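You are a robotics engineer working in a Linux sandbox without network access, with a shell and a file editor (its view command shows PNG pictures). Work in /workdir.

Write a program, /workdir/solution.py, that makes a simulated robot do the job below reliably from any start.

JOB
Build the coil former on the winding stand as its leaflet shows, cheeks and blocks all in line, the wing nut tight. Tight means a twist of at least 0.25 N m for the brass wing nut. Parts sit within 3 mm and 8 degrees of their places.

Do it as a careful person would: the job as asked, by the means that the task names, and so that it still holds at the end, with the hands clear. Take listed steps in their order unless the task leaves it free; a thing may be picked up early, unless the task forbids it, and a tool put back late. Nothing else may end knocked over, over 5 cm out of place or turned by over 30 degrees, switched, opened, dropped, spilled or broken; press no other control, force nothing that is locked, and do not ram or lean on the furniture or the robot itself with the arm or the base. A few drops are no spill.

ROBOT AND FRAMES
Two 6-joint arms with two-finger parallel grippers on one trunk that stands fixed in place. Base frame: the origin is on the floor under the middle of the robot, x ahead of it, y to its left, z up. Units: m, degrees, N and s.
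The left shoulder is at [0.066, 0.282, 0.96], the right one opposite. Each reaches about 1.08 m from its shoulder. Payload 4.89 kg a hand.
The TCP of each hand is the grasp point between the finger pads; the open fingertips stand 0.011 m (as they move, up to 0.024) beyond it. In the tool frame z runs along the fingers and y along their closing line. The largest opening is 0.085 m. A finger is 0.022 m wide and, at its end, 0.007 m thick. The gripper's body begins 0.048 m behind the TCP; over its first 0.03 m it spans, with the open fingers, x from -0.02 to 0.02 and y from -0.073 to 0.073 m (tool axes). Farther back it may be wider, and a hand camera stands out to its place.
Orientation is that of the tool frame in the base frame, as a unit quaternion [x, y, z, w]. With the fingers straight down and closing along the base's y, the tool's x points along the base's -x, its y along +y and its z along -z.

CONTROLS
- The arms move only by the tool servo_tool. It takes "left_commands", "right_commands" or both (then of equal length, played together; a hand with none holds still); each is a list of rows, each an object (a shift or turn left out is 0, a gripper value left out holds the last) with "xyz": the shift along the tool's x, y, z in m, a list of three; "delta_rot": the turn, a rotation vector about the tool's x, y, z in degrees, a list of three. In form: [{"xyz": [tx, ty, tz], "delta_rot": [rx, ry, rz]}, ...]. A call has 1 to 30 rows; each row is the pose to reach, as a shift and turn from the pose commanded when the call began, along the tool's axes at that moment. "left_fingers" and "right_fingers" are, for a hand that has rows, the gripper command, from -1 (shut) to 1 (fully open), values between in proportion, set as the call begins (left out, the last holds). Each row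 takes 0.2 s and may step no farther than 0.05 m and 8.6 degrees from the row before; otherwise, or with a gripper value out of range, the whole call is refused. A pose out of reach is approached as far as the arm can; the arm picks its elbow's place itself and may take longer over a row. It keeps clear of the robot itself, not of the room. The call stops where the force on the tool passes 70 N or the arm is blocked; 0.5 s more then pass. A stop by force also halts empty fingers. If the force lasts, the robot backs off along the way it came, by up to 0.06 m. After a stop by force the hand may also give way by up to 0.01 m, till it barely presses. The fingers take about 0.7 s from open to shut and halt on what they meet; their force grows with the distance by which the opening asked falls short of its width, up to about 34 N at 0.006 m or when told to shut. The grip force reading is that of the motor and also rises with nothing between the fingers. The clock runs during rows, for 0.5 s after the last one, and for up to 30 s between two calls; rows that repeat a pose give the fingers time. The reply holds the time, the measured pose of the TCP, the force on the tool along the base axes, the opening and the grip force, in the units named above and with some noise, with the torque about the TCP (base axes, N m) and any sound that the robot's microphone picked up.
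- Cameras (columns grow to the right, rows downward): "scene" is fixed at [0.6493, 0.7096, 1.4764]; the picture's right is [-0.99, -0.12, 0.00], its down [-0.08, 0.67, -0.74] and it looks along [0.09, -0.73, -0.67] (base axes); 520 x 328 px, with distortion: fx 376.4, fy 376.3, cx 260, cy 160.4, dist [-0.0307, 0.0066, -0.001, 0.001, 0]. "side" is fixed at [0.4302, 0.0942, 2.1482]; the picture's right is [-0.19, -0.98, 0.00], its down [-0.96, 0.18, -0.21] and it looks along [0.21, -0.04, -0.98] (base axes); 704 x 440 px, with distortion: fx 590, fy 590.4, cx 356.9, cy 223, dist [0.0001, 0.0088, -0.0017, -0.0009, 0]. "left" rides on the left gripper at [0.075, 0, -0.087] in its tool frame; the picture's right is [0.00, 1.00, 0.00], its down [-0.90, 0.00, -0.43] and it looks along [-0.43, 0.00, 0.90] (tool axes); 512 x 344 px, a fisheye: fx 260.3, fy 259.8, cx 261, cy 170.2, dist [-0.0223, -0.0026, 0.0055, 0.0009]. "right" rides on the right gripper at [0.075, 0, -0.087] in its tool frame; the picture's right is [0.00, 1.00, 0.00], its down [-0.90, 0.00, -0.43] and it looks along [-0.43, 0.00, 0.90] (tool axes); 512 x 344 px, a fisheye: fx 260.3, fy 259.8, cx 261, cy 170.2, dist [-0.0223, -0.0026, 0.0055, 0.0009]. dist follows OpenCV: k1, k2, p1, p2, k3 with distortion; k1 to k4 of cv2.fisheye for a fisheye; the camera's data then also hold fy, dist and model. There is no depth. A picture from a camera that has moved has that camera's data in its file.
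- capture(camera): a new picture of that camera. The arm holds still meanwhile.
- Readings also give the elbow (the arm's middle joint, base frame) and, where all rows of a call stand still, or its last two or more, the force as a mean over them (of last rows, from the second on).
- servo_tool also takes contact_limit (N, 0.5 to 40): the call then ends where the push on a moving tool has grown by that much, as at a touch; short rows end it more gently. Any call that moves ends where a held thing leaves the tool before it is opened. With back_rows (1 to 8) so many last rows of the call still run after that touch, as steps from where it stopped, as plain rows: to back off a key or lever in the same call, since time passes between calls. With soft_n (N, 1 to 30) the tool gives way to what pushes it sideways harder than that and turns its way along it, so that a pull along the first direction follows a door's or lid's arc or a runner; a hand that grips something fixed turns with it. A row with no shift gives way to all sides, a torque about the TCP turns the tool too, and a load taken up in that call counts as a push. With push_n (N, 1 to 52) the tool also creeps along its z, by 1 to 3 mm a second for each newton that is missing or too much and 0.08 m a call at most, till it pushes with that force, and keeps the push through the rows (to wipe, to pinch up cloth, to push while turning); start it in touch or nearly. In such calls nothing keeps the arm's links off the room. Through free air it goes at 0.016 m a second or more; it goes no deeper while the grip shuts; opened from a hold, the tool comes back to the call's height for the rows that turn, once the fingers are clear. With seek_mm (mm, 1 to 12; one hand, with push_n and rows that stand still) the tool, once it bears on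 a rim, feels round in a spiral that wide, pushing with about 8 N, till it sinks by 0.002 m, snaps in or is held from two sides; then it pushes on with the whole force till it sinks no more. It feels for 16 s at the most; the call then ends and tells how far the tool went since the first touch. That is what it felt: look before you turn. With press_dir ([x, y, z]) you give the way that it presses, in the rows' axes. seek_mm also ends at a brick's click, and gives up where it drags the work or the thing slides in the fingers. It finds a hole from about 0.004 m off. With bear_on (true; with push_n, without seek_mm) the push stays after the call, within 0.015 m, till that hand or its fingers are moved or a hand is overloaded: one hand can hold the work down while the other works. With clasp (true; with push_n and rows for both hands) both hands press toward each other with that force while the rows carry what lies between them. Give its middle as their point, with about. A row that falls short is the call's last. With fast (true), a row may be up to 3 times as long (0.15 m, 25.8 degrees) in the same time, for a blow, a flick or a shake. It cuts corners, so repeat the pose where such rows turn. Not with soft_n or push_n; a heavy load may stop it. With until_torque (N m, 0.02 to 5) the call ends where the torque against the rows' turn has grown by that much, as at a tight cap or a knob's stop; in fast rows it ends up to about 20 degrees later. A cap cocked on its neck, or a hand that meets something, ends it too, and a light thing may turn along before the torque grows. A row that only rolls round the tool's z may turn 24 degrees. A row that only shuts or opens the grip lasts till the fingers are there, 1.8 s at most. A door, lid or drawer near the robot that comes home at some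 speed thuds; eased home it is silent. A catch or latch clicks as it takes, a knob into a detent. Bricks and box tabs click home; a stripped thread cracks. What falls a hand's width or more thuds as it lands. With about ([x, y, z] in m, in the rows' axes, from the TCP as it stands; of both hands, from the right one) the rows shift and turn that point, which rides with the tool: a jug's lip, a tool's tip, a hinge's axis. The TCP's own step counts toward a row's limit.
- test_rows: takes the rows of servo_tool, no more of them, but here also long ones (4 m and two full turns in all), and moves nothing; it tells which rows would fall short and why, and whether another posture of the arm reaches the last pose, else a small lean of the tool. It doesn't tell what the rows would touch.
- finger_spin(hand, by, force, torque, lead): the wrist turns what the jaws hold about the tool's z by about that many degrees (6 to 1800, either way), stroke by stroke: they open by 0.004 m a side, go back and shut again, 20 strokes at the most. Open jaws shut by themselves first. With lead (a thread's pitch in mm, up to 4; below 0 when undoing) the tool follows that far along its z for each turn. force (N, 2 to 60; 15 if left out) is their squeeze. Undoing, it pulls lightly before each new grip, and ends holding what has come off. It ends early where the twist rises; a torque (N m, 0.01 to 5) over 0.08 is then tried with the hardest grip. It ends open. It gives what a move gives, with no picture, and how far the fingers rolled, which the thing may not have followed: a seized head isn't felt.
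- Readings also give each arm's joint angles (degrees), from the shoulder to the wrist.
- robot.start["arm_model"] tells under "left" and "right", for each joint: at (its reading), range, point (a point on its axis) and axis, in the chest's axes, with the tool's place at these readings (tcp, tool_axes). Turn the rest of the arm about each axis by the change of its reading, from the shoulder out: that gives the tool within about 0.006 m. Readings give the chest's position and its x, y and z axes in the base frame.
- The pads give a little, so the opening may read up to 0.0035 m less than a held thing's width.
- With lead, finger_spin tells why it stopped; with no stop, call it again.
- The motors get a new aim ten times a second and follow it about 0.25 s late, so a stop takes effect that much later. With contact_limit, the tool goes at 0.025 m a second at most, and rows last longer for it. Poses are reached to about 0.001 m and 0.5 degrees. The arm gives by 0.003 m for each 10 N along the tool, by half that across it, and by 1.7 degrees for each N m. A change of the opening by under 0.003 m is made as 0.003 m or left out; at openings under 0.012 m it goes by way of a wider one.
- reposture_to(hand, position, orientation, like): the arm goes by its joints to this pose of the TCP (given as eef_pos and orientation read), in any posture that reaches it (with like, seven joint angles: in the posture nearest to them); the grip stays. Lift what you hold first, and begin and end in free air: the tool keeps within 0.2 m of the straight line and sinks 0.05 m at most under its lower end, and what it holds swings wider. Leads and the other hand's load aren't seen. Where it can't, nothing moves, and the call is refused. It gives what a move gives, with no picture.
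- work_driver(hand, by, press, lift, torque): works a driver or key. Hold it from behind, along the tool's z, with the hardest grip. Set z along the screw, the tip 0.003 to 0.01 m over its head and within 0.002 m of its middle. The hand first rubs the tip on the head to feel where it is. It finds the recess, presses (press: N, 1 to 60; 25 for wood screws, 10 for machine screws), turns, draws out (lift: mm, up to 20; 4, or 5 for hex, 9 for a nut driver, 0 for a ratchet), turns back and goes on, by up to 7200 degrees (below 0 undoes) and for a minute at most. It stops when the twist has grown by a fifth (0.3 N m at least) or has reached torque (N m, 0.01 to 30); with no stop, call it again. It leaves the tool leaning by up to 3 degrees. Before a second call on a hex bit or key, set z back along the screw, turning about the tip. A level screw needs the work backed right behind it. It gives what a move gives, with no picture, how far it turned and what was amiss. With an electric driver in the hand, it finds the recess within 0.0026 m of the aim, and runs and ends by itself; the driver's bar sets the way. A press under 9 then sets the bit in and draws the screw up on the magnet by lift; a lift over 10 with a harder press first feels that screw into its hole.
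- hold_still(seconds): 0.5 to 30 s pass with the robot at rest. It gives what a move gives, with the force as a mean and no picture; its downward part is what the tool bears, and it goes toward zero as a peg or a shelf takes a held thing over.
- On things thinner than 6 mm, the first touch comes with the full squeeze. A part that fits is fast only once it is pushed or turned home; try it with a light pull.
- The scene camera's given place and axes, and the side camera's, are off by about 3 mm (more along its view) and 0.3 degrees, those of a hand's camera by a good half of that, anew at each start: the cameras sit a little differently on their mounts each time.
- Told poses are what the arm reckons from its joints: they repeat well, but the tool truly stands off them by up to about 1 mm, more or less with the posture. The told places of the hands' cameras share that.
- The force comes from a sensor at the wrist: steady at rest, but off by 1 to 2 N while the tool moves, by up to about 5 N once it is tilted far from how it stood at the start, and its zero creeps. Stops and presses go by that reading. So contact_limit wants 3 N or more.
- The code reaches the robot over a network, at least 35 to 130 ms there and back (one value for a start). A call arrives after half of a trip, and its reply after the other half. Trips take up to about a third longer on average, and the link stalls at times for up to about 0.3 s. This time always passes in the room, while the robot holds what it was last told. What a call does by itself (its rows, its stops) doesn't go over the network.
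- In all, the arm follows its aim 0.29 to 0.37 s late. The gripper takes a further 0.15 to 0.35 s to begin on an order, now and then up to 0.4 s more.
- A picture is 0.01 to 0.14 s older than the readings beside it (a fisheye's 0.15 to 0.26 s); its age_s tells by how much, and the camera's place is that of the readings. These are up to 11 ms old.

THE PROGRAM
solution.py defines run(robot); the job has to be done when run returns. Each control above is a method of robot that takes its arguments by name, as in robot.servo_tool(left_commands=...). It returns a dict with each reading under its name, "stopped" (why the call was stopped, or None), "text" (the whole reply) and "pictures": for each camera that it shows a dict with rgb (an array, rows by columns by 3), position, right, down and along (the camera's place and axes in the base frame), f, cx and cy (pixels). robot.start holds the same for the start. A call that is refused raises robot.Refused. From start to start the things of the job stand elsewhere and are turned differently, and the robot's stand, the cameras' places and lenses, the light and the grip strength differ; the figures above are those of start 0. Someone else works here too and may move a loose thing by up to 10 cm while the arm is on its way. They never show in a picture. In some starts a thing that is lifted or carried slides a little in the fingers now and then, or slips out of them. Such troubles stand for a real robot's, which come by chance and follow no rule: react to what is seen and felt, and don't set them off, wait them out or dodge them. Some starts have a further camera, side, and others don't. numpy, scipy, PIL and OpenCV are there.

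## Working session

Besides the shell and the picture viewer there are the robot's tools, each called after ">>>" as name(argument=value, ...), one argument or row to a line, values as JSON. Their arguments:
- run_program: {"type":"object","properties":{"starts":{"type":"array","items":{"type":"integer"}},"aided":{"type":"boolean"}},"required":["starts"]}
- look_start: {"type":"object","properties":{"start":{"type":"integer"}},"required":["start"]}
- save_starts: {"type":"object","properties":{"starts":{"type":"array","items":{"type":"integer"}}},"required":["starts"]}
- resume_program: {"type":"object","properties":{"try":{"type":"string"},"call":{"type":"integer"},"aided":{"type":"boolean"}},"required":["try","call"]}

Start 0 reads:
t: 0.0
left_eef_pos: [0.4711, 0.3034, 1.1302]
left_orientation: [0.001, 1.0, 0.0, 0.0]
left_force: [0.0, 0.0, 0.0]
left_ft_torque: [0.0, 0.0, 0.0]
left_finger_gap: 0.0853
left_grip_force: 0.0
left_joint angles: [-2.5, -11.7, 0.0, 102.3, 90.6, 90.0, -2.5]
left_elbow: [-0.026, 0.409, 1.376]
right_eef_pos: [0.5622, -0.201, 1.0484]
right_orientation: [0.0, 1.0, 0.0, 0.0]
right_force: [0.0, 0.0, 0.0]
right_ft_torque: [0.0, 0.0, 0.0]
right_finger_gap: 0.0853
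right_grip_force: 0.0
right_joint angles: [9.4, 6.8, 0.0, 96.7, 103.5, 90.0, 9.4]
right_elbow: [0.1081, -0.4051, 1.3822]
chest position: [0.0001, -0.0001, 0.9599]
chest axes: [[1.0, -0.0004, 0.0], [0.0004, 1.0, 0.0], [0.0, 0.0, 1.0]]
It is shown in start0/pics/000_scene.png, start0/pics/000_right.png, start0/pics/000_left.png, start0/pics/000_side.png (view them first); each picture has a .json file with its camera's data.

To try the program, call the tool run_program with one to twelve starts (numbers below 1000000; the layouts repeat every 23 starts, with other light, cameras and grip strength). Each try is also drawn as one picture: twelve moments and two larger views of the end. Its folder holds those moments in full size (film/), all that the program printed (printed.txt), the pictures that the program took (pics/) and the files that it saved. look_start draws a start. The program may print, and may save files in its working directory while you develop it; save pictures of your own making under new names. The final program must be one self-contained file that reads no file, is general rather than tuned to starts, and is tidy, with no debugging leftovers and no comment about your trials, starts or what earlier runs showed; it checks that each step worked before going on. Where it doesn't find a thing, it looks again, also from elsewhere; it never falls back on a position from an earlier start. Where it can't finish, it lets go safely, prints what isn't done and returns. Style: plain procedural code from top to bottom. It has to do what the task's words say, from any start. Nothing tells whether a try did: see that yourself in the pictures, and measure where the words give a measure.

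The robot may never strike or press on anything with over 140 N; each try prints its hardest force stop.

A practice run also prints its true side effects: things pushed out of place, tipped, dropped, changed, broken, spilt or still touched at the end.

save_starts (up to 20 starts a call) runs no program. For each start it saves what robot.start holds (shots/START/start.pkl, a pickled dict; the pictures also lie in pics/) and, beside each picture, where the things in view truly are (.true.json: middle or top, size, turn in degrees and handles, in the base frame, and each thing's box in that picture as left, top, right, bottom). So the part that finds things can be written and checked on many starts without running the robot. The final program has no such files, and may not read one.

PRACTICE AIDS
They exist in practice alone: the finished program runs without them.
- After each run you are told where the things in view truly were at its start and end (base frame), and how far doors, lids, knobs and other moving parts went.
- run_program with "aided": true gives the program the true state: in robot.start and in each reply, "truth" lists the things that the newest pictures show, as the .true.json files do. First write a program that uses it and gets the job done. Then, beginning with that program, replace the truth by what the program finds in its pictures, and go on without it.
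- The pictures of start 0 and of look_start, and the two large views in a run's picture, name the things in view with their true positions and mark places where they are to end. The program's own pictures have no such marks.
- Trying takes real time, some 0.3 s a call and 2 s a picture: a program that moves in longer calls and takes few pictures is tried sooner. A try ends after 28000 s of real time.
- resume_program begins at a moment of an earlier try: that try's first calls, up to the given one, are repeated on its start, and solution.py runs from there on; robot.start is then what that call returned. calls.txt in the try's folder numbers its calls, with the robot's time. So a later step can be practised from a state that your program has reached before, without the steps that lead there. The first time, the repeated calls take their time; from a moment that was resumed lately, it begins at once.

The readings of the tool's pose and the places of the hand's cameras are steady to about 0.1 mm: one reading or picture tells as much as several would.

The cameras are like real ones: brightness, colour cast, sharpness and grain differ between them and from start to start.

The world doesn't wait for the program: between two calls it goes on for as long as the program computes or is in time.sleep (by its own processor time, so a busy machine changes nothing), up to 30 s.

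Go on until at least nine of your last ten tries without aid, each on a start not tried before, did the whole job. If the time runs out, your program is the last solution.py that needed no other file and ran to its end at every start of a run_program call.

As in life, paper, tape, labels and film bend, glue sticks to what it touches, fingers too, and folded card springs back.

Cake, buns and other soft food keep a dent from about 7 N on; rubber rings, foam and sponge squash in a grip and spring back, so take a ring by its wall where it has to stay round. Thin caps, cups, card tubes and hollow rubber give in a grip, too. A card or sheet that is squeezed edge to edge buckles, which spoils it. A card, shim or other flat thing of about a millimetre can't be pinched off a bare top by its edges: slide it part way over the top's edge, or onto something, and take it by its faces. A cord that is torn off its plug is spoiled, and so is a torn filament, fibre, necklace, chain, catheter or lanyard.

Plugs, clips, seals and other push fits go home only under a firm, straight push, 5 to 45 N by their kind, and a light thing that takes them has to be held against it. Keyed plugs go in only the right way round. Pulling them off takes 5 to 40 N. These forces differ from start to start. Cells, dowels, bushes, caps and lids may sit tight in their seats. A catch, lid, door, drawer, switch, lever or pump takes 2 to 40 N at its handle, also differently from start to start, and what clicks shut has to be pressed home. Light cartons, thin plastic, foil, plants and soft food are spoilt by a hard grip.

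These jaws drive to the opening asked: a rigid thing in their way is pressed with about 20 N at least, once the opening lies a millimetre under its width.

```bash
cd /workdir; ls -laR . | head -60; cat start0/pics/*.json; nproc; free -g
```

```text
.:
total 16
drwxr-xr-x  4 agent agent 4096 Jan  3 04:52 .
drwxr-xr-x 22 root  root  4096 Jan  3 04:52 ..
drwxr-xr-x  2 agent agent 4096 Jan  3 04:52 pics
drwxr-xr-x  3 agent agent 4096 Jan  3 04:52 start0

./pics:
total 8
drwxr-xr-x 2 agent agent 4096 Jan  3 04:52 .
drwxr-xr-x 4 agent agent 4096 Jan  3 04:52 ..

./start0:
total 12
drwxr-xr-x 3 agent agent 4096 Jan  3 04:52 .
drwxr-xr-x 4 agent agent 4096 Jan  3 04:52 ..
drwxr-xr-x 2 agent agent 4096 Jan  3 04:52 pics

./start0/pics:
total 1276
drwxr-xr-x 2 agent agent   4096 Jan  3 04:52 .
drwxr-xr-x 3 agent agent   4096 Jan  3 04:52 ..
-rw-r--r-- 1 agent agent    273 Jan  1  1970 000_left.json
-rw-r--r-- 1 agent agent 266736 Jan  1  1970 000_left.png
-rw-r--r-- 1 agent agent    269 Jan  1  1970 000_right.json
-rw-r--r-- 1 agent agent 273598 Jan  1  1970 000_right.png
-rw-r--r-- 1 agent agent    276 Jan  1  1970 000_scene.json
-rw-r--r-- 1 agent agent 274086 Jan  1  1970 000_scene.png
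-rw-r--r-- 1 agent agent    273 Jan  1  1970 000_side.json
-rw-r--r-- 1 agent agent 461588 Jan  1  1970 000_side.png
{"position": [0.3969, 0.3031, 1.2164], "right": [-0.0001, 1.0, 0.0008], "down": [0.9028, -0.0002, 0.4301], "along": [0.4301, 0.0007, -0.9028], "f": 260.3, "cx": 261.0, "cy": 170.2, "fy": 259.8, "dist": [-0.0223, -0.0026, 0.0055, 0.0009], "model": "fisheye", "age_s": 0.191}{"position": [0.4867, -0.2004, 1.135], "right": [-0.0015, 1.0, 0.001], "down": [0.903, 0.0009, 0.4297], "along": [0.4297, 0.0015, -0.903], "f": 260.3, "cx": 261.0, "cy": 170.2, "fy": 259.8, "dist": [-0.0223, -0.0026, 0.0055, 0.0009], "model": "fisheye", "age_s": 0.197}{"position": [0.6493, 0.7096, 1.4764], "right": [-0.9922, -0.1247, 0.0], "down": [-0.0838, 0.6671, -0.7402], "along": [0.0923, -0.7345, -0.6723], "f": 376.4, "cx": 260.0, "cy": 160.4, "fy": 376.3, "dist": [-0.0307, 0.0066, -0.001, 0.001, 0], "model": "radial", "age_s": 0.103}{"position": [0.4302, 0.0942, 2.1482], "right": [-0.189, -0.982, 0.0], "down": [-0.96, 0.1848, -0.2102], "along": [0.2064, -0.0397, -0.9777], "f": 590.0, "cx": 356.9, "cy": 223.0, "fy": 590.4, "dist": [0.0001, 0.0088, -0.0017, -0.0009, 0], "model": "radial", "age_s": 0.11}2
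               total        used        free      shared  buff/cache   available
Mem:               3           0           3           0           0           3
Swap:              0           0           0
```

View /workdir/start0/pics/000_scene.png

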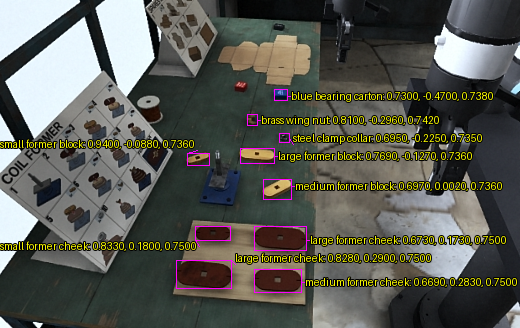

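View /workdir/start0/pics/000_side.png

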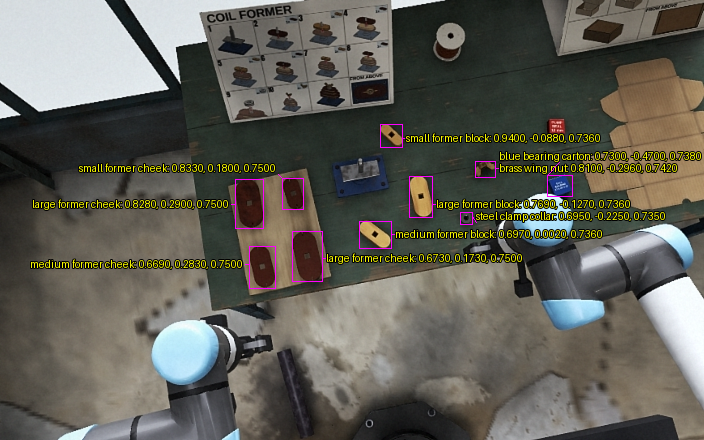

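View /workdir/start0/pics/000_right.png

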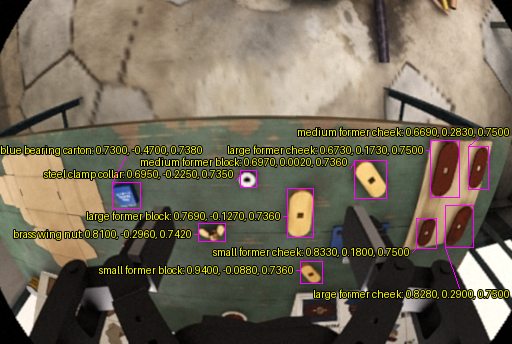

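View /workdir/start0/pics/000_left.png

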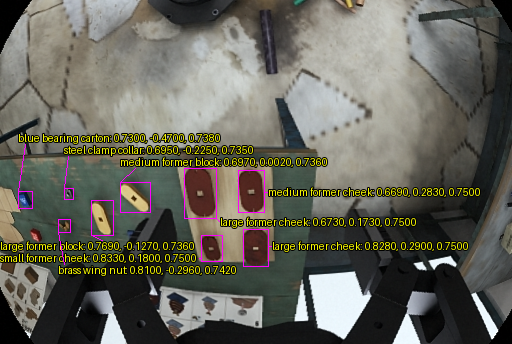

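>>> save_starts(
  starts=[0,1,2,3,4,5,6,7,8,9,10,11,12,13,14,15,16,17,18,19],
)

```text
shots/0: start.pkl, pics/000_scene.true.json, pics/000_right.true.json, pics/000_left.true.json, pics/000_side.true.json
shots/1: start.pkl, pics/000_scene.true.json, pics/000_right.true.json, pics/000_left.true.json, pics/000_side.true.json
shots/2: start.pkl, pics/000_scene.true.json, pics/000_right.true.json, pics/000_left.true.json, pics/000_side.true.json
shots/3: start.pkl, pics/000_scene.true.json, pics/000_right.true.json, pics/000_left.true.json, pics/000_side.true.json
shots/4: start.pkl, pics/000_scene.true.json, pics/000_right.true.json, pics/000_left.true.json, pics/000_side.true.json
shots/5: start.pkl, pics/000_scene.true.json, pics/000_right.true.json, pics/000_left.true.json, pics/000_side.true.json
shots/6: start.pkl, pics/000_scene.true.json, pics/000_right.true.json, pics/000_left.true.json, pics/000_side.true.json
shots/7: start.pkl, pics/000_scene.true.json, pics/000_right.true.json, pics/000_left.true.json, pics/000_side.true.json
shots/8: start.pkl, pics/000_scene.true.json, pics/000_right.true.json, pics/000_left.true.json, pics/000_side.true.json
shots/9: start.pkl, pics/000_scene.true.json, pics/000_right.true.json, pics/000_left.true.json, pics/000_side.true.json
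shots/10: start.pkl, pics/000_scene.true.json, pics/000_right.true.json, pics/000_left.true.json, pics/000_side.true.json
shots/11: start.pkl, pics/000_scene.true.json, pics/000_right.true.json, pics/000_left.true.json, pics/000_side.true.json
shots/12: start.pkl, pics/000_scene.true.json, pics/000_right.true.json, pics/000_left.true.json, pics/000_side.true.json
shots/13: start.pkl, pics/000_scene.true.json, pics/000_right.true.json, pics/000_left.true.json, pics/000_side.true.json
shots/14: start.pkl, pics/000_scene.true.json, pics/000_right.true.json, pics/000_left.true.json, pics/000_side.true.json
shots/15: start.pkl, pics/000_scene.true.json, pics/000_right.true.json, pics/000_left.true.json, pics/000_side.true.json
shots/16: start.pkl, pics/000_scene.true.json, pics/000_right.true.json, pics/000_left.true.json, pics/000_side.true.json
shots/17: start.pkl, pics/000_scene.true.json, pics/000_right.true.json, pics/000_left.true.json, pics/000_side.true.json
shots/18: start.pkl, pics/000_scene.true.json, pics/000_right.true.json, pics/000_left.true.json, pics/000_side.true.json
shots/19: start.pkl, pics/000_scene.true.json, pics/000_right.true.json, pics/000_left.true.json, pics/000_side.true.json
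```

>>> save_starts(
  starts=[20,21,22],
)

```text
shots/20: start.pkl, pics/000_scene.true.json, pics/000_right.true.json, pics/000_left.true.json, pics/000_side.true.json
shots/21: start.pkl, pics/000_scene.true.json, pics/000_right.true.json, pics/000_left.true.json, pics/000_side.true.json
shots/22: start.pkl, pics/000_scene.true.json, pics/000_right.true.json, pics/000_left.true.json, pics/000_side.true.json
```

```bash
cd /workdir; ls shots/0 shots/0/pics; cat shots/0/pics/000_side.true.json; echo; python3 -c "
import pickle
d=pickle.load(open('shots/0/start.pkl','rb'))
for k,v in d.items():
    if k!='pictures': print(k, v)
for k,v in d['pictures'].items(): print(k,{a:(b if a!='rgb' else b.shape) for a,b in v.items()})
"; python3 -c "import cv2,scipy,numpy,sys;print(cv2.__version__,scipy.__version__,numpy.__version__,sys.version)"; pip list 2>/dev/null
```

```text
shots/0:
pics
start.pkl

shots/0/pics:
000_left.json
000_left.png
000_left.true.json
000_right.json
000_right.png
000_right.true.json
000_scene.json
000_scene.png
000_scene.true.json
000_side.json
000_side.png
000_side.true.json
{"time_s": 0.0, "things": [{"name": "large former cheek", "centre": [0.828, 0.29, 0.75], "size": [0.122, 0.058, 0.005], "yaw": 1.0, "tilt": 0, "foot_top_z": [0.748, 0.753], "box": [235, 179, 263, 228]}, {"name": "large former block", "centre": [0.769, -0.127, 0.736], "size": [0.104, 0.044, 0.013], "yaw": 180.0, "tilt": 0, "foot_top_z": [0.73, 0.743], "box": [409, 176, 432, 217]}, {"name": "large former cheek", "centre": [0.673, 0.173, 0.75], "size": [0.122, 0.058, 0.005], "yaw": 3.0, "tilt": 0, "foot_top_z": [0.748, 0.753], "box": [292, 231, 322, 281]}, {"name": "medium former block", "centre": [0.697, 0.002, 0.736], "size": [0.086, 0.035, 0.013], "yaw": 42.0, "tilt": 0, "foot_top_z":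 [0.73, 0.743], "box": [359, 221, 391, 248]}, {"name": "medium former cheek", "centre": [0.669, 0.283, 0.75], "size": [0.102, 0.049, 0.005], "yaw": 5.0, "tilt": 0, "foot_top_z": [0.748, 0.753], "box": [249, 246, 275, 288]}, {"name": "small former block", "centre": [0.94, -0.088, 0.736], "size": [0.068, 0.026, 0.013], "yaw": -147.0, "tilt": 0, "foot_top_z": [0.73, 0.743], "box": [380, 124, 402, 147]}, {"name": "small former cheek", "centre": [0.833, 0.18, 0.75], "size": [0.082, 0.04, 0.005], "yaw": 7.0, "tilt": 0, "foot_top_z": [0.748, 0.753], "box": [282, 178, 303, 209]}, {"name": "steel clamp collar", "centre": [0.695, -0.225, 0.735], "size": [0.028, 0.028, 0.01], "yaw": -35.0, "tilt": 0, "foot_top_z": [0.73, 0.74], "box": [460, 212, 472, 224]}, {"name": "brass wing nut", "centre": [0.81, -0.296, 0.742], "size": [0.054, 0.023, 0.028], "yaw": -75.0, "tilt": 90, "foot_top_z": [0.73, 0.753], "box": [475, 161, 495, 177]}, {"name": "blue bearing carton", "centre": [0.73, -0.47, 0.738], "size": [0.044, 0.044, 0.017], "yaw": -82.0, "tilt": 0, "foot_top_z": [0.73, 0.747], "box": [547, 175, 572, 196]}]}
stopped None
text t: 0.0
left_eef_pos: [0.4711, 0.3034, 1.1302]
left_orientation: [0.001, 1.0, 0.0, 0.0]
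left_force: [0.0, 0.0, 0.0]
left_ft_torque: [0.0, 0.0, 0.0]
left_finger_gap: 0.0853
left_grip_force: 0.0
left_joint angles: [-2.5, -11.7, 0.0, 102.3, 90.6, 90.0, -2.5]
left_elbow: [-0.026, 0.409, 1.376]
right_eef_pos: [0.5622, -0.201, 1.0484]
right_orientation: [0.0, 1.0, 0.0, 0.0]
right_force: [0.0, 0.0, 0.0]
right_ft_torque: [0.0, 0.0, 0.0]
right_finger_gap: 0.0853
right_grip_force: 0.0
right_joint angles: [9.4, 6.8, 0.0, 96.7, 103.5, 90.0, 9.4]
right_elbow: [0.1081, -0.4051, 1.3822]
chest position: [0.0001, -0.0001, 0.9599]
chest axes: [[1.0, -0.0004, 0.0], [0.0004, 1.0, 0.0], [0.0, 0.0, 1.0]]
t 0.0
left_eef_pos [0.4711, 0.3034, 1.1302]
left_orientation [0.001, 1.0, 0.0, 0.0]
left_force [0.0, 0.0, 0.0]
left_ft_torque [0.0, 0.0, 0.0]
left_finger_gap 0.0853
left_grip_force 0.0
left_joint angles [-2.5, -11.7, 0.0, 102.3, 90.6, 90.0, -2.5]
left_elbow [-0.026, 0.409, 1.376]
right_eef_pos [0.5622, -0.201, 1.0484]
right_orientation [0.0, 1.0, 0.0, 0.0]
right_force [0.0, 0.0, 0.0]
right_ft_torque [0.0, 0.0, 0.0]
right_finger_gap 0.0853
right_grip_force 0.0
right_joint angles [9.4, 6.8, 0.0, 96.7, 103.5, 90.0, 9.4]
right_elbow [0.1081, -0.4051, 1.3822]
chest position [0.0001, -0.0001, 0.9599]
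chest axes [[1.0, -0.0004, 0.0], [0.0004, 1.0, 0.0], [0.0, 0.0, 1.0]]
arm_model {'left': {'at': [-2.46, -11.74, 0.0, 102.3, 90.59, 89.98, -2.53], 'range': [[-170.0, 170.0], [-95.0, 112.0], [0.0, 0.0], [2.0, 164.0], [-66.0, 273.0], [-170.0, 170.0], [-175.0, 175.0]], 'point': [[0.06, 0.42, 0.0], [0.0659, 0.2821, 0.0], [0.0659, 0.2821, 0.0], [-0.0261, 0.4093, 0.4161], [0.3655, 0.4261, 0.4123], [0.371, 0.2992, 0.4123], [0.4709, 0.3035, 0.3123]], 'axis': [[0.0, 0.0, -1.0], [-0.0429, 0.9991, 0.0], [0.0, 0.0, 0.0], [-0.0429, 0.9991, 0.0], [0.0429, -0.9991, 0.0], [0.9991, 0.0429, 0.0005], [-0.0005, 0.0003, 1.0]], 'slides': [False, False, False, False, False, False, False], 'tcp': [0.471, 0.3035, 0.1703], 'tool_axes': [[-1.0, 0.0013, -0.0005], [0.0013, 1.0, -0.0003], [0.0005, -0.0003, -1.0]]}, 'right': {'at': [9.42, 6.78, 0.0, 96.74, 103.51, 90.01, 9.42], 'range': [[-170.0, 170.0], [-95.0, 112.0], [0.0, 0.0], [2.0, 164.0], [-66.0, 273.0], [-170.0, 170.0], [-175.0, 175.0]], 'point': [[0.06, -0.42, 0.0], [0.0374, -0.2839, 0.0], [0.0374, -0.2839, 0.0], [0.1084, -0.4049, 0.422], [0.4844, -0.3425, 0.3304], [0.4636, -0.2172, 0.3304], [0.5622, -0.2009, 0.2303]], 'axis': [[0.0, 0.0, 1.0], [-0.1637, 0.9865, 0.0], [0.0, 0.0, 0.0], [-0.1637, 0.9865, 0.0], [0.1637, -0.9865, 0.0], [-0.9865, -0.1637, 0.0003], [-0.0002, -0.0002, -1.0]], 'slides': [False, False, False, False, False, False, False], 'tcp': [0.5622, -0.2009, 0.0883], 'tool_axes': [[-1.0, -0.0001, 0.0002], [-0.0001, 1.0, -0.0002], [-0.0002, -0.0002, -1.0]]}}
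scene {'position': array([0.6493, 0.7096, 1.4764]), 'right': array([-0.9922, -0.1247,  0.    ]), 'down': array([-0.0838,  0.6671, -0.7402]), 'along': array([ 0.0923, -0.7345, -0.6723]), 'f': 376.4, 'cx': 260.0, 'cy': 160.4, 'fy': 376.3, 'dist': array([-0.0307,  0.0066, -0.001 ,  0.001 ,  0.    ]), 'model': 'radial', 'age_s': 0.103, 'rgb': (328, 520, 3)}
right {'position': array([ 0.4867, -0.2004,  1.135 ]), 'right': array([-0.0015,  1.    ,  0.001 ]), 'down': array([9.030e-01, 9.000e-04, 4.297e-01]), 'along': array([ 0.4297,  0.0015, -0.903 ]), 'f': 260.3, 'cx': 261.0, 'cy': 170.2, 'fy': 259.8, 'dist': array([-0.0223, -0.0026,  0.0055,  0.0009]), 'model': 'fisheye', 'age_s': 0.197, 'rgb': (344, 512, 3)}
left {'position': array([0.3969, 0.3031, 1.2164]), 'right': array([-1.e-04,  1.e+00,  8.e-04]), 'down': array([ 9.028e-01, -2.000e-04,  4.301e-01]), 'along': array([ 4.301e-01,  7.000e-04, -9.028e-01]), 'f': 260.3, 'cx': 261.0, 'cy': 170.2, 'fy': 259.8, 'dist': array([-0.0223, -0.0026,  0.0055,  0.0009]), 'model': 'fisheye', 'age_s': 0.191, 'rgb': (344, 512, 3)}
side {'position': array([0.4302, 0.0942, 2.1482]), 'right': array([-0.189, -0.982,  0.   ]), 'down': array([-0.96  ,  0.1848, -0.2102]), 'along': array([ 0.2064, -0.0397, -0.9777]), 'f': 590.0, 'cx': 356.9, 'cy': 223.0, 'fy': 590.4, 'dist': array([ 0.0001,  0.0088, -0.0017, -0.0009,  0.    ]), 'model': 'radial', 'age_s': 0.11, 'rgb': (440, 704, 3)}
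4.12.0 1.16.1 2.3.5 3.13.15 (main, Aug  5 2026, 12:25:43) [GCC 15.3.0]
```

```bash
cd /workdir; cat > ls_true.py <<'E'
import json,glob,pickle
for s in range(23):
    th={}
    for f in sorted(glob.glob(f'shots/{s}/pics/*.true.json')):
        for t in json.load(open(f))['things']:
            th[(t['name'],tuple(t['centre']))]=t
    d=pickle.load(open(f'shots/{s}/start.pkl','rb'))
    print('START',s,list(d['pictures']),d['left_eef_pos'],d['right_eef_pos'],d['chest position'], d['pictures']['left']['f'],d['pictures']['left']['rgb'].shape)
    for k,t in sorted(th.items()):
        print('   ',t['name'],t['centre'],t['size'],t['yaw'],t['tilt'],t['foot_top_z'],{a:b for a,b in t.items() if a not in('name','centre','size','yaw','tilt','foot_top_z','box')} or '')
E
python3 ls_true.py | head -100
```

```text
START 0 ['scene', 'right', 'left', 'side'] [0.4711, 0.3034, 1.1302] [0.5622, -0.201, 1.0484] [0.0001, -0.0001, 0.9599] 260.3 (344, 512, 3)
    blue bearing carton [0.73, -0.47, 0.738] [0.044, 0.044, 0.017] -82.0 0 [0.73, 0.747] 
    brass wing nut [0.81, -0.296, 0.742] [0.054, 0.023, 0.028] -75.0 90 [0.73, 0.753] 
    large former block [0.769, -0.127, 0.736] [0.104, 0.044, 0.013] 180.0 0 [0.73, 0.743] 
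    large former cheek [0.673, 0.173, 0.75] [0.122, 0.058, 0.005] 3.0 0 [0.748, 0.753] 
    large former cheek [0.828, 0.29, 0.75] [0.122, 0.058, 0.005] 1.0 0 [0.748, 0.753] 
    medium former block [0.697, 0.002, 0.736] [0.086, 0.035, 0.013] 42.0 0 [0.73, 0.743] 
    medium former cheek [0.669, 0.283, 0.75] [0.102, 0.049, 0.005] 5.0 0 [0.748, 0.753] 
    small former block [0.94, -0.088, 0.736] [0.068, 0.026, 0.013] -147.0 0 [0.73, 0.743] 
    small former cheek [0.833, 0.18, 0.75] [0.082, 0.04, 0.005] 7.0 0 [0.748, 0.753] 
    steel clamp collar [0.695, -0.225, 0.735] [0.028, 0.028, 0.01] -35.0 0 [0.73, 0.74] 
START 1 ['scene', 'right', 'left', 'side'] [0.6253, 0.2952, 1.0926] [0.5429, -0.1392, 1.1027] [0.0, -0.0, 0.96] 260.3 (344, 512, 3)
    brass wing nut [0.891, -0.323, 0.742] [0.054, 0.023, 0.028] 48.0 90 [0.73, 0.753] 
    large former block [0.831, -0.135, 0.736] [0.104, 0.044, 0.013] -91.0 0 [0.73, 0.743] 
    large former cheek [0.688, 0.207, 0.75] [0.122, 0.058, 0.005] -20.0 0 [0.748, 0.753] 
    large former cheek [0.876, 0.254, 0.75] [0.122, 0.058, 0.005] -22.0 0 [0.748, 0.753] 
    medium former block [0.942, -0.164, 0.736] [0.086, 0.035, 0.013] -5.0 0 [0.73, 0.743] 
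    medium former cheek [0.726, 0.31, 0.75] [0.102, 0.049, 0.005] -18.0 0 [0.748, 0.753] 
    ribbed parts board [0.782, 0.23, 0.739] [0.2, 0.28, 0.018] -110.0 0 [0.73, 0.748] 
    small former block [0.765, -0.039, 0.736] [0.068, 0.026, 0.013] 158.0 0 [0.73, 0.743] 
    small former cheek [0.838, 0.151, 0.75] [0.082, 0.04, 0.005] -16.0 0 [0.748, 0.753] 
    steel clamp collar [0.745, -0.216, 0.735] [0.028, 0.028, 0.01] 77.0 0 [0.73, 0.74] 
START 2 ['scene', 'right', 'left', 'side'] [0.6411, 0.3781, 1.0814] [0.537, -0.1597, 1.1179] [0.0002, -0.0, 0.9602] 260.3 (344, 512, 3)
    brass wing nut [0.8, -0.281, 0.742] [0.054, 0.023, 0.028] -76.0 90 [0.73, 0.753] 
    large former block [0.847, -0.11, 0.736] [0.104, 0.044, 0.013] 28.0 0 [0.73, 0.743] 
    large former cheek [0.733, 0.205, 0.75] [0.122, 0.058, 0.005] -13.0 0 [0.748, 0.753] 
    large former cheek [0.914, 0.276, 0.75] [0.122, 0.058, 0.005] -15.0 0 [0.748, 0.753] 
    medium former block [0.895, -0.393, 0.736] [0.086, 0.035, 0.013] -166.0 0 [0.73, 0.743] 
    medium former cheek [0.758, 0.312, 0.75] [0.102, 0.049, 0.005] -11.0 0 [0.748, 0.753] 
    ribbed parts board [0.823, 0.24, 0.739] [0.2, 0.28, 0.018] -103.0 0 [0.73, 0.748] 
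    small former block [0.883, -0.228, 0.736] [0.068, 0.026, 0.013] -47.0 0 [0.73, 0.743] 
    small former cheek [0.889, 0.169, 0.75] [0.082, 0.04, 0.005] -9.0 0 [0.748, 0.753] 
    steel clamp collar [0.733, -0.052, 0.735] [0.028, 0.028, 0.01] -76.0 0 [0.73, 0.74] 
START 3 ['scene', 'right', 'left', 'side'] [0.6337, 0.318, 1.0664] [0.5372, -0.1617, 1.1022] [0.0, -0.0001, 0.9598] 260.3 (344, 512, 3)
    brass wing nut [0.82, 0.247, 0.742] [0.054, 0.023, 0.028] -81.0 90 [0.73, 0.753] 
    coil former leaflet [0.533, 0.33, 0.863] [0.42, 0.193, 0.265] -4.0 0 [0.73, 0.995] 
    large former block [0.817, 0.165, 0.736] [0.104, 0.044, 0.013] -1.0 0 [0.73, 0.743] 
    large former cheek [0.357, 0.101, 0.75] [0.122, 0.058, 0.005] 93.0 0 [0.748, 0.753] 
    large former cheek [0.481, -0.049, 0.75] [0.122, 0.058, 0.005] 95.0 0 [0.748, 0.753] 
    medium former block [0.943, 0.137, 0.736] [0.086, 0.035, 0.013] 9.0 0 [0.73, 0.743] 
    medium former cheek [0.371, -0.059, 0.75] [0.102, 0.049, 0.005] 97.0 0 [0.748, 0.753] 
    ribbed parts board [0.419, 0.026, 0.739] [0.2, 0.28, 0.018] 5.0 0 [0.73, 0.748] 
    small former block [0.611, -0.028, 0.736] [0.068, 0.026, 0.013] -102.0 0 [0.73, 0.743] 
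    small former cheek [0.467, 0.11, 0.75] [0.082, 0.04, 0.005] 99.0 0 [0.748, 0.753] 
    steel clamp collar [0.836, -0.082, 0.735] [0.028, 0.028, 0.01] -150.0 0 [0.73, 0.74] 
    white wire spool [0.93, 0.4, 0.763] [0.072, 0.072, 0.066] 0.0 0 [0.73, 0.796] 
START 4 ['scene', 'right', 'left', 'side'] [0.5843, 0.3186, 1.1499] [0.519, -0.2097, 1.0443] [-0.0001, -0.0, 0.9599] 260.3 (344, 512, 3)
    brass wing nut [0.644, -0.44, 0.742] [0.054, 0.023, 0.028] 55.0 90 [0.73, 0.753] 
    large former block [0.685, -0.245, 0.736] [0.104, 0.044, 0.013] -117.0 0 [0.73, 0.743] 
    large former cheek [0.769, 0.103, 0.75] [0.122, 0.058, 0.005] -2.0 0 [0.748, 0.753] 
    large former cheek [0.932, 0.208, 0.75] [0.122, 0.058, 0.005] -4.0 0 [0.748, 0.753] 
    medium former block [0.966, -0.275, 0.736] [0.086, 0.035, 0.013] -87.0 0 [0.73, 0.743] 
    medium former cheek [0.773, 0.213, 0.75] [0.102, 0.049, 0.005] 0.0 0 [0.748, 0.753] 
    small former block [0.771, -0.06, 0.736] [0.068, 0.026, 0.013] 3.0 0 [0.73, 0.743] 
    small former cheek [0.929, 0.098, 0.75] [0.082, 0.04, 0.005] 2.0 0 [0.748, 0.753] 
    steel clamp collar [0.918, -0.039, 0.735] [0.028, 0.028, 0.01] 17.0 0 [0.73, 0.74] 
START 5 ['scene', 'right', 'left', 'side'] [0.6534, 0.4459, 1.0967] [0.5476, -0.1185, 1.1175] [-0.0002, 0.0001, 0.9598] 260.3 (344, 512, 3)
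    brass wing nut [0.834, -0.232, 0.742] [0.054, 0.023, 0.028] -74.0 90 [0.73, 0.753] 
    large former block [1.009, -0.265, 0.736] [0.104, 0.044, 0.013] 125.0 0 [0.73, 0.743] 
    large former cheek [0.752, 0.107, 0.75] [0.122, 0.058, 0.005] 27.0 0 [0.748, 0.753] 
    large former cheek [0.845, 0.277, 0.75] [0.122, 0.058, 0.005] 25.0 0 [0.748, 0.753] 
    medium former block [0.776, -0.213, 0.736] [0.086, 0.035, 0.013] 92.0 0 [0.73, 0.743] 
    medium former cheek [0.702, 0.205, 0.75] [0.102, 0.049, 0.005] 29.0 0 [0.748, 0.753] 
    small former block [0.687, -0.104, 0.736] [0.068, 0.026, 0.013] 52.0 0 [0.73, 0.743] 
    small former cheek [0.895, 0.179, 0.75] [0.082, 0.04, 0.005] 31.0 0 [0.748, 0.753] 
    steel clamp collar [0.818, -0.108, 0.735] [0.028, 0.028, 0.01] -38.0 0 [0.73, 0.74] 
START 6 ['scene', 'right', 'left', 'side'] [0.5571, 0.3775, 1.1116] [0.5413, -0.1455, 1.0646] [0.0001, -0.0, 0.9601] 260.3 (344, 512, 3)
    brass wing nut [0.658, -0.258, 0.742] [0.054, 0.023, 0.028] 39.0 90 [0.73, 0.753] 
    large former block [0.771, -0.363, 0.736] [0.104, 0.044, 0.013] 10.0 0 [0.73, 0.743] 
    large former cheek [0.761, 0.163, 0.75] [0.122, 0.058, 0.005] 24.0 0 [0.748, 0.753] 
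    large former cheek [0.864, 0.328, 0.75] [0.122, 0.058, 0.005] 22.0 0 [0.748, 0.753] 
    medium former block [0.777, 0.013, 0.736] [0.086, 0.035, 0.013] -89.0 0 [0.73, 0.743] 
    medium former cheek [0.717, 0.264, 0.75] [0.102, 0.049, 0.005] 26.0 0 [0.748, 0.753] 
    small former block [0.946, -0.083, 0.736] [0.068, 0.026, 0.013] -131.0 0 [0.73, 0.743] 
    small former cheek [0.908, 0.227, 0.75] [0.082, 0.04, 0.005] 28.0 0 [0.748, 0.753] 
    steel clamp collar [0.711, -0.167, 0.735] [0.028, 0.028, 0.01] 29.0 0 [0.73, 0.74] 
START 7 ['scene', 'right', 'left', 'side'] [0.4845, 0.3609, 1.0982] [0.5467, -0.1244, 1.1161] [0.0001, 0.0, 0.9599] 260.3 (344, 512, 3)
    brass wing nut [0.75, -0.133, 0.742] [0.054, 0.023, 0.028] -17.0 90 [0.73, 0.753] 
    large former block [0.717, -0.313, 0.736] [0.104, 0.044, 0.013] 172.0 0 [0.73, 0.743] 
    large former cheek [0.724, 0.195, 0.75] [0.122, 0.058, 0.005] 19.0 0 [0.748, 0.753] 
    large former cheek [0.84, 0.351, 0.75] [0.122, 0.058, 0.005] 17.0 0 [0.748, 0.753] 
    medium former block [0.674, 0.009, 0.736] [0.086, 0.035, 0.013] 48.0 0 [0.73, 0.743] 
    medium former cheek [0.689, 0.3, 0.75] [0.102, 0.049, 0.005] 21.0 0 [0.748, 0.753] 
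    small former block [1.007, -0.317, 0.736] [0.068, 0.026, 0.013] 114.0 0 [0.73, 0.743] 
    small former cheek [0.875, 0.247, 0.75] [0.082, 0.04, 0.005] 23.0 0 [0.748, 0.753] 
    steel clamp collar [0.971, -0.119, 0.735] [0.028, 0.028, 0.01] -150.0 0 [0.73, 0.74] 
START 8 ['scene', 'right', 'left', 'side'] [0.686, 0.2818, 1.0562] [0.5457, -0.1273, 1.1507] [0.0, -0.0001, 0.9599] 260.3 (344, 512, 3)
    brass wing nut [0.651, -0.125, 0.742] [0.054, 0.023, 0.028] -49.0 90 [0.73, 0.753] 
    large former block [0.811, -0.257, 0.736] [0.104, 0.044, 0.013] -27.0 0 [0.73, 0.743] 
    large former cheek [0.706, 0.072, 0.75] [0.122, 0.058, 0.005] 13.0 0 [0.748, 0.753] 
    large former cheek [0.838, 0.215, 0.75] [0.122, 0.058, 0.005] 11.0 0 [0.748, 0.753] 
    medium former block [0.662, -0.038, 0.736] [0.086, 0.035, 0.013] -176.0 0 [0.73, 0.743] 
    medium former cheek [0.682, 0.18, 0.75] [0.102, 0.049, 0.005] 15.0 0 [0.748, 0.753] 
    ribbed parts board [0.772, 0.144, 0.739] [0.2, 0.28, 0.018] -77.0 0 [0.73, 0.748] 
    small former block [0.853, -0.157, 0.736] [0.068, 0.026, 0.013] -1.0 0 [0.73, 0.743] 
    small former cheek [0.862, 0.108, 0.75] [0.082, 0.04, 0.005] 17.0 0 [0.748, 0.753] 
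    steel clamp collar [1.049, -0.316, 0.735] [0.028, 0.028, 0.01] 25.0 0 [0.73, 0.74] 
START 9 ['scene', 'right', 'left', 'side'] [0.4918, 0.2694, 1.1277] [0.5328, -0.1742, 1.1382] [-0.0001, 0.0001, 0.9599] 260.3 (344, 512, 3)
    brass wing nut [0.77, -0.245, 0.742] [0.054, 0.023, 0.028] -54.0 90 [0.73, 0.753] 
    large former block [0.91, -0.252, 0.736] [0.104, 0.044, 0.013] 107.0 0 [0.73, 0.743] 
```

```bash
cd /workdir; mkdir -p v; python3 -c "
from PIL import Image
for name,rng in (('a',range(0,6)),('b',range(6,12)),('c',range(12,18)),('d',range(18,23))):
    W=Image.new('RGB',(704*2,440*3))
    for i,s in enumerate(rng):
        im=Image.open(f'shots/{s}/pics/000_side.png'); W.paste(im,((i%2)*704,(i//2)*440))
    W.save(f'v/side_{name}.png')
im=Image.open('shots/0/pics/000_side.png').crop((190,0,410,130)).resize((1540,910),Image.LANCZOS).save('v/leaf0.png')
"
```

```text
(no output)
```

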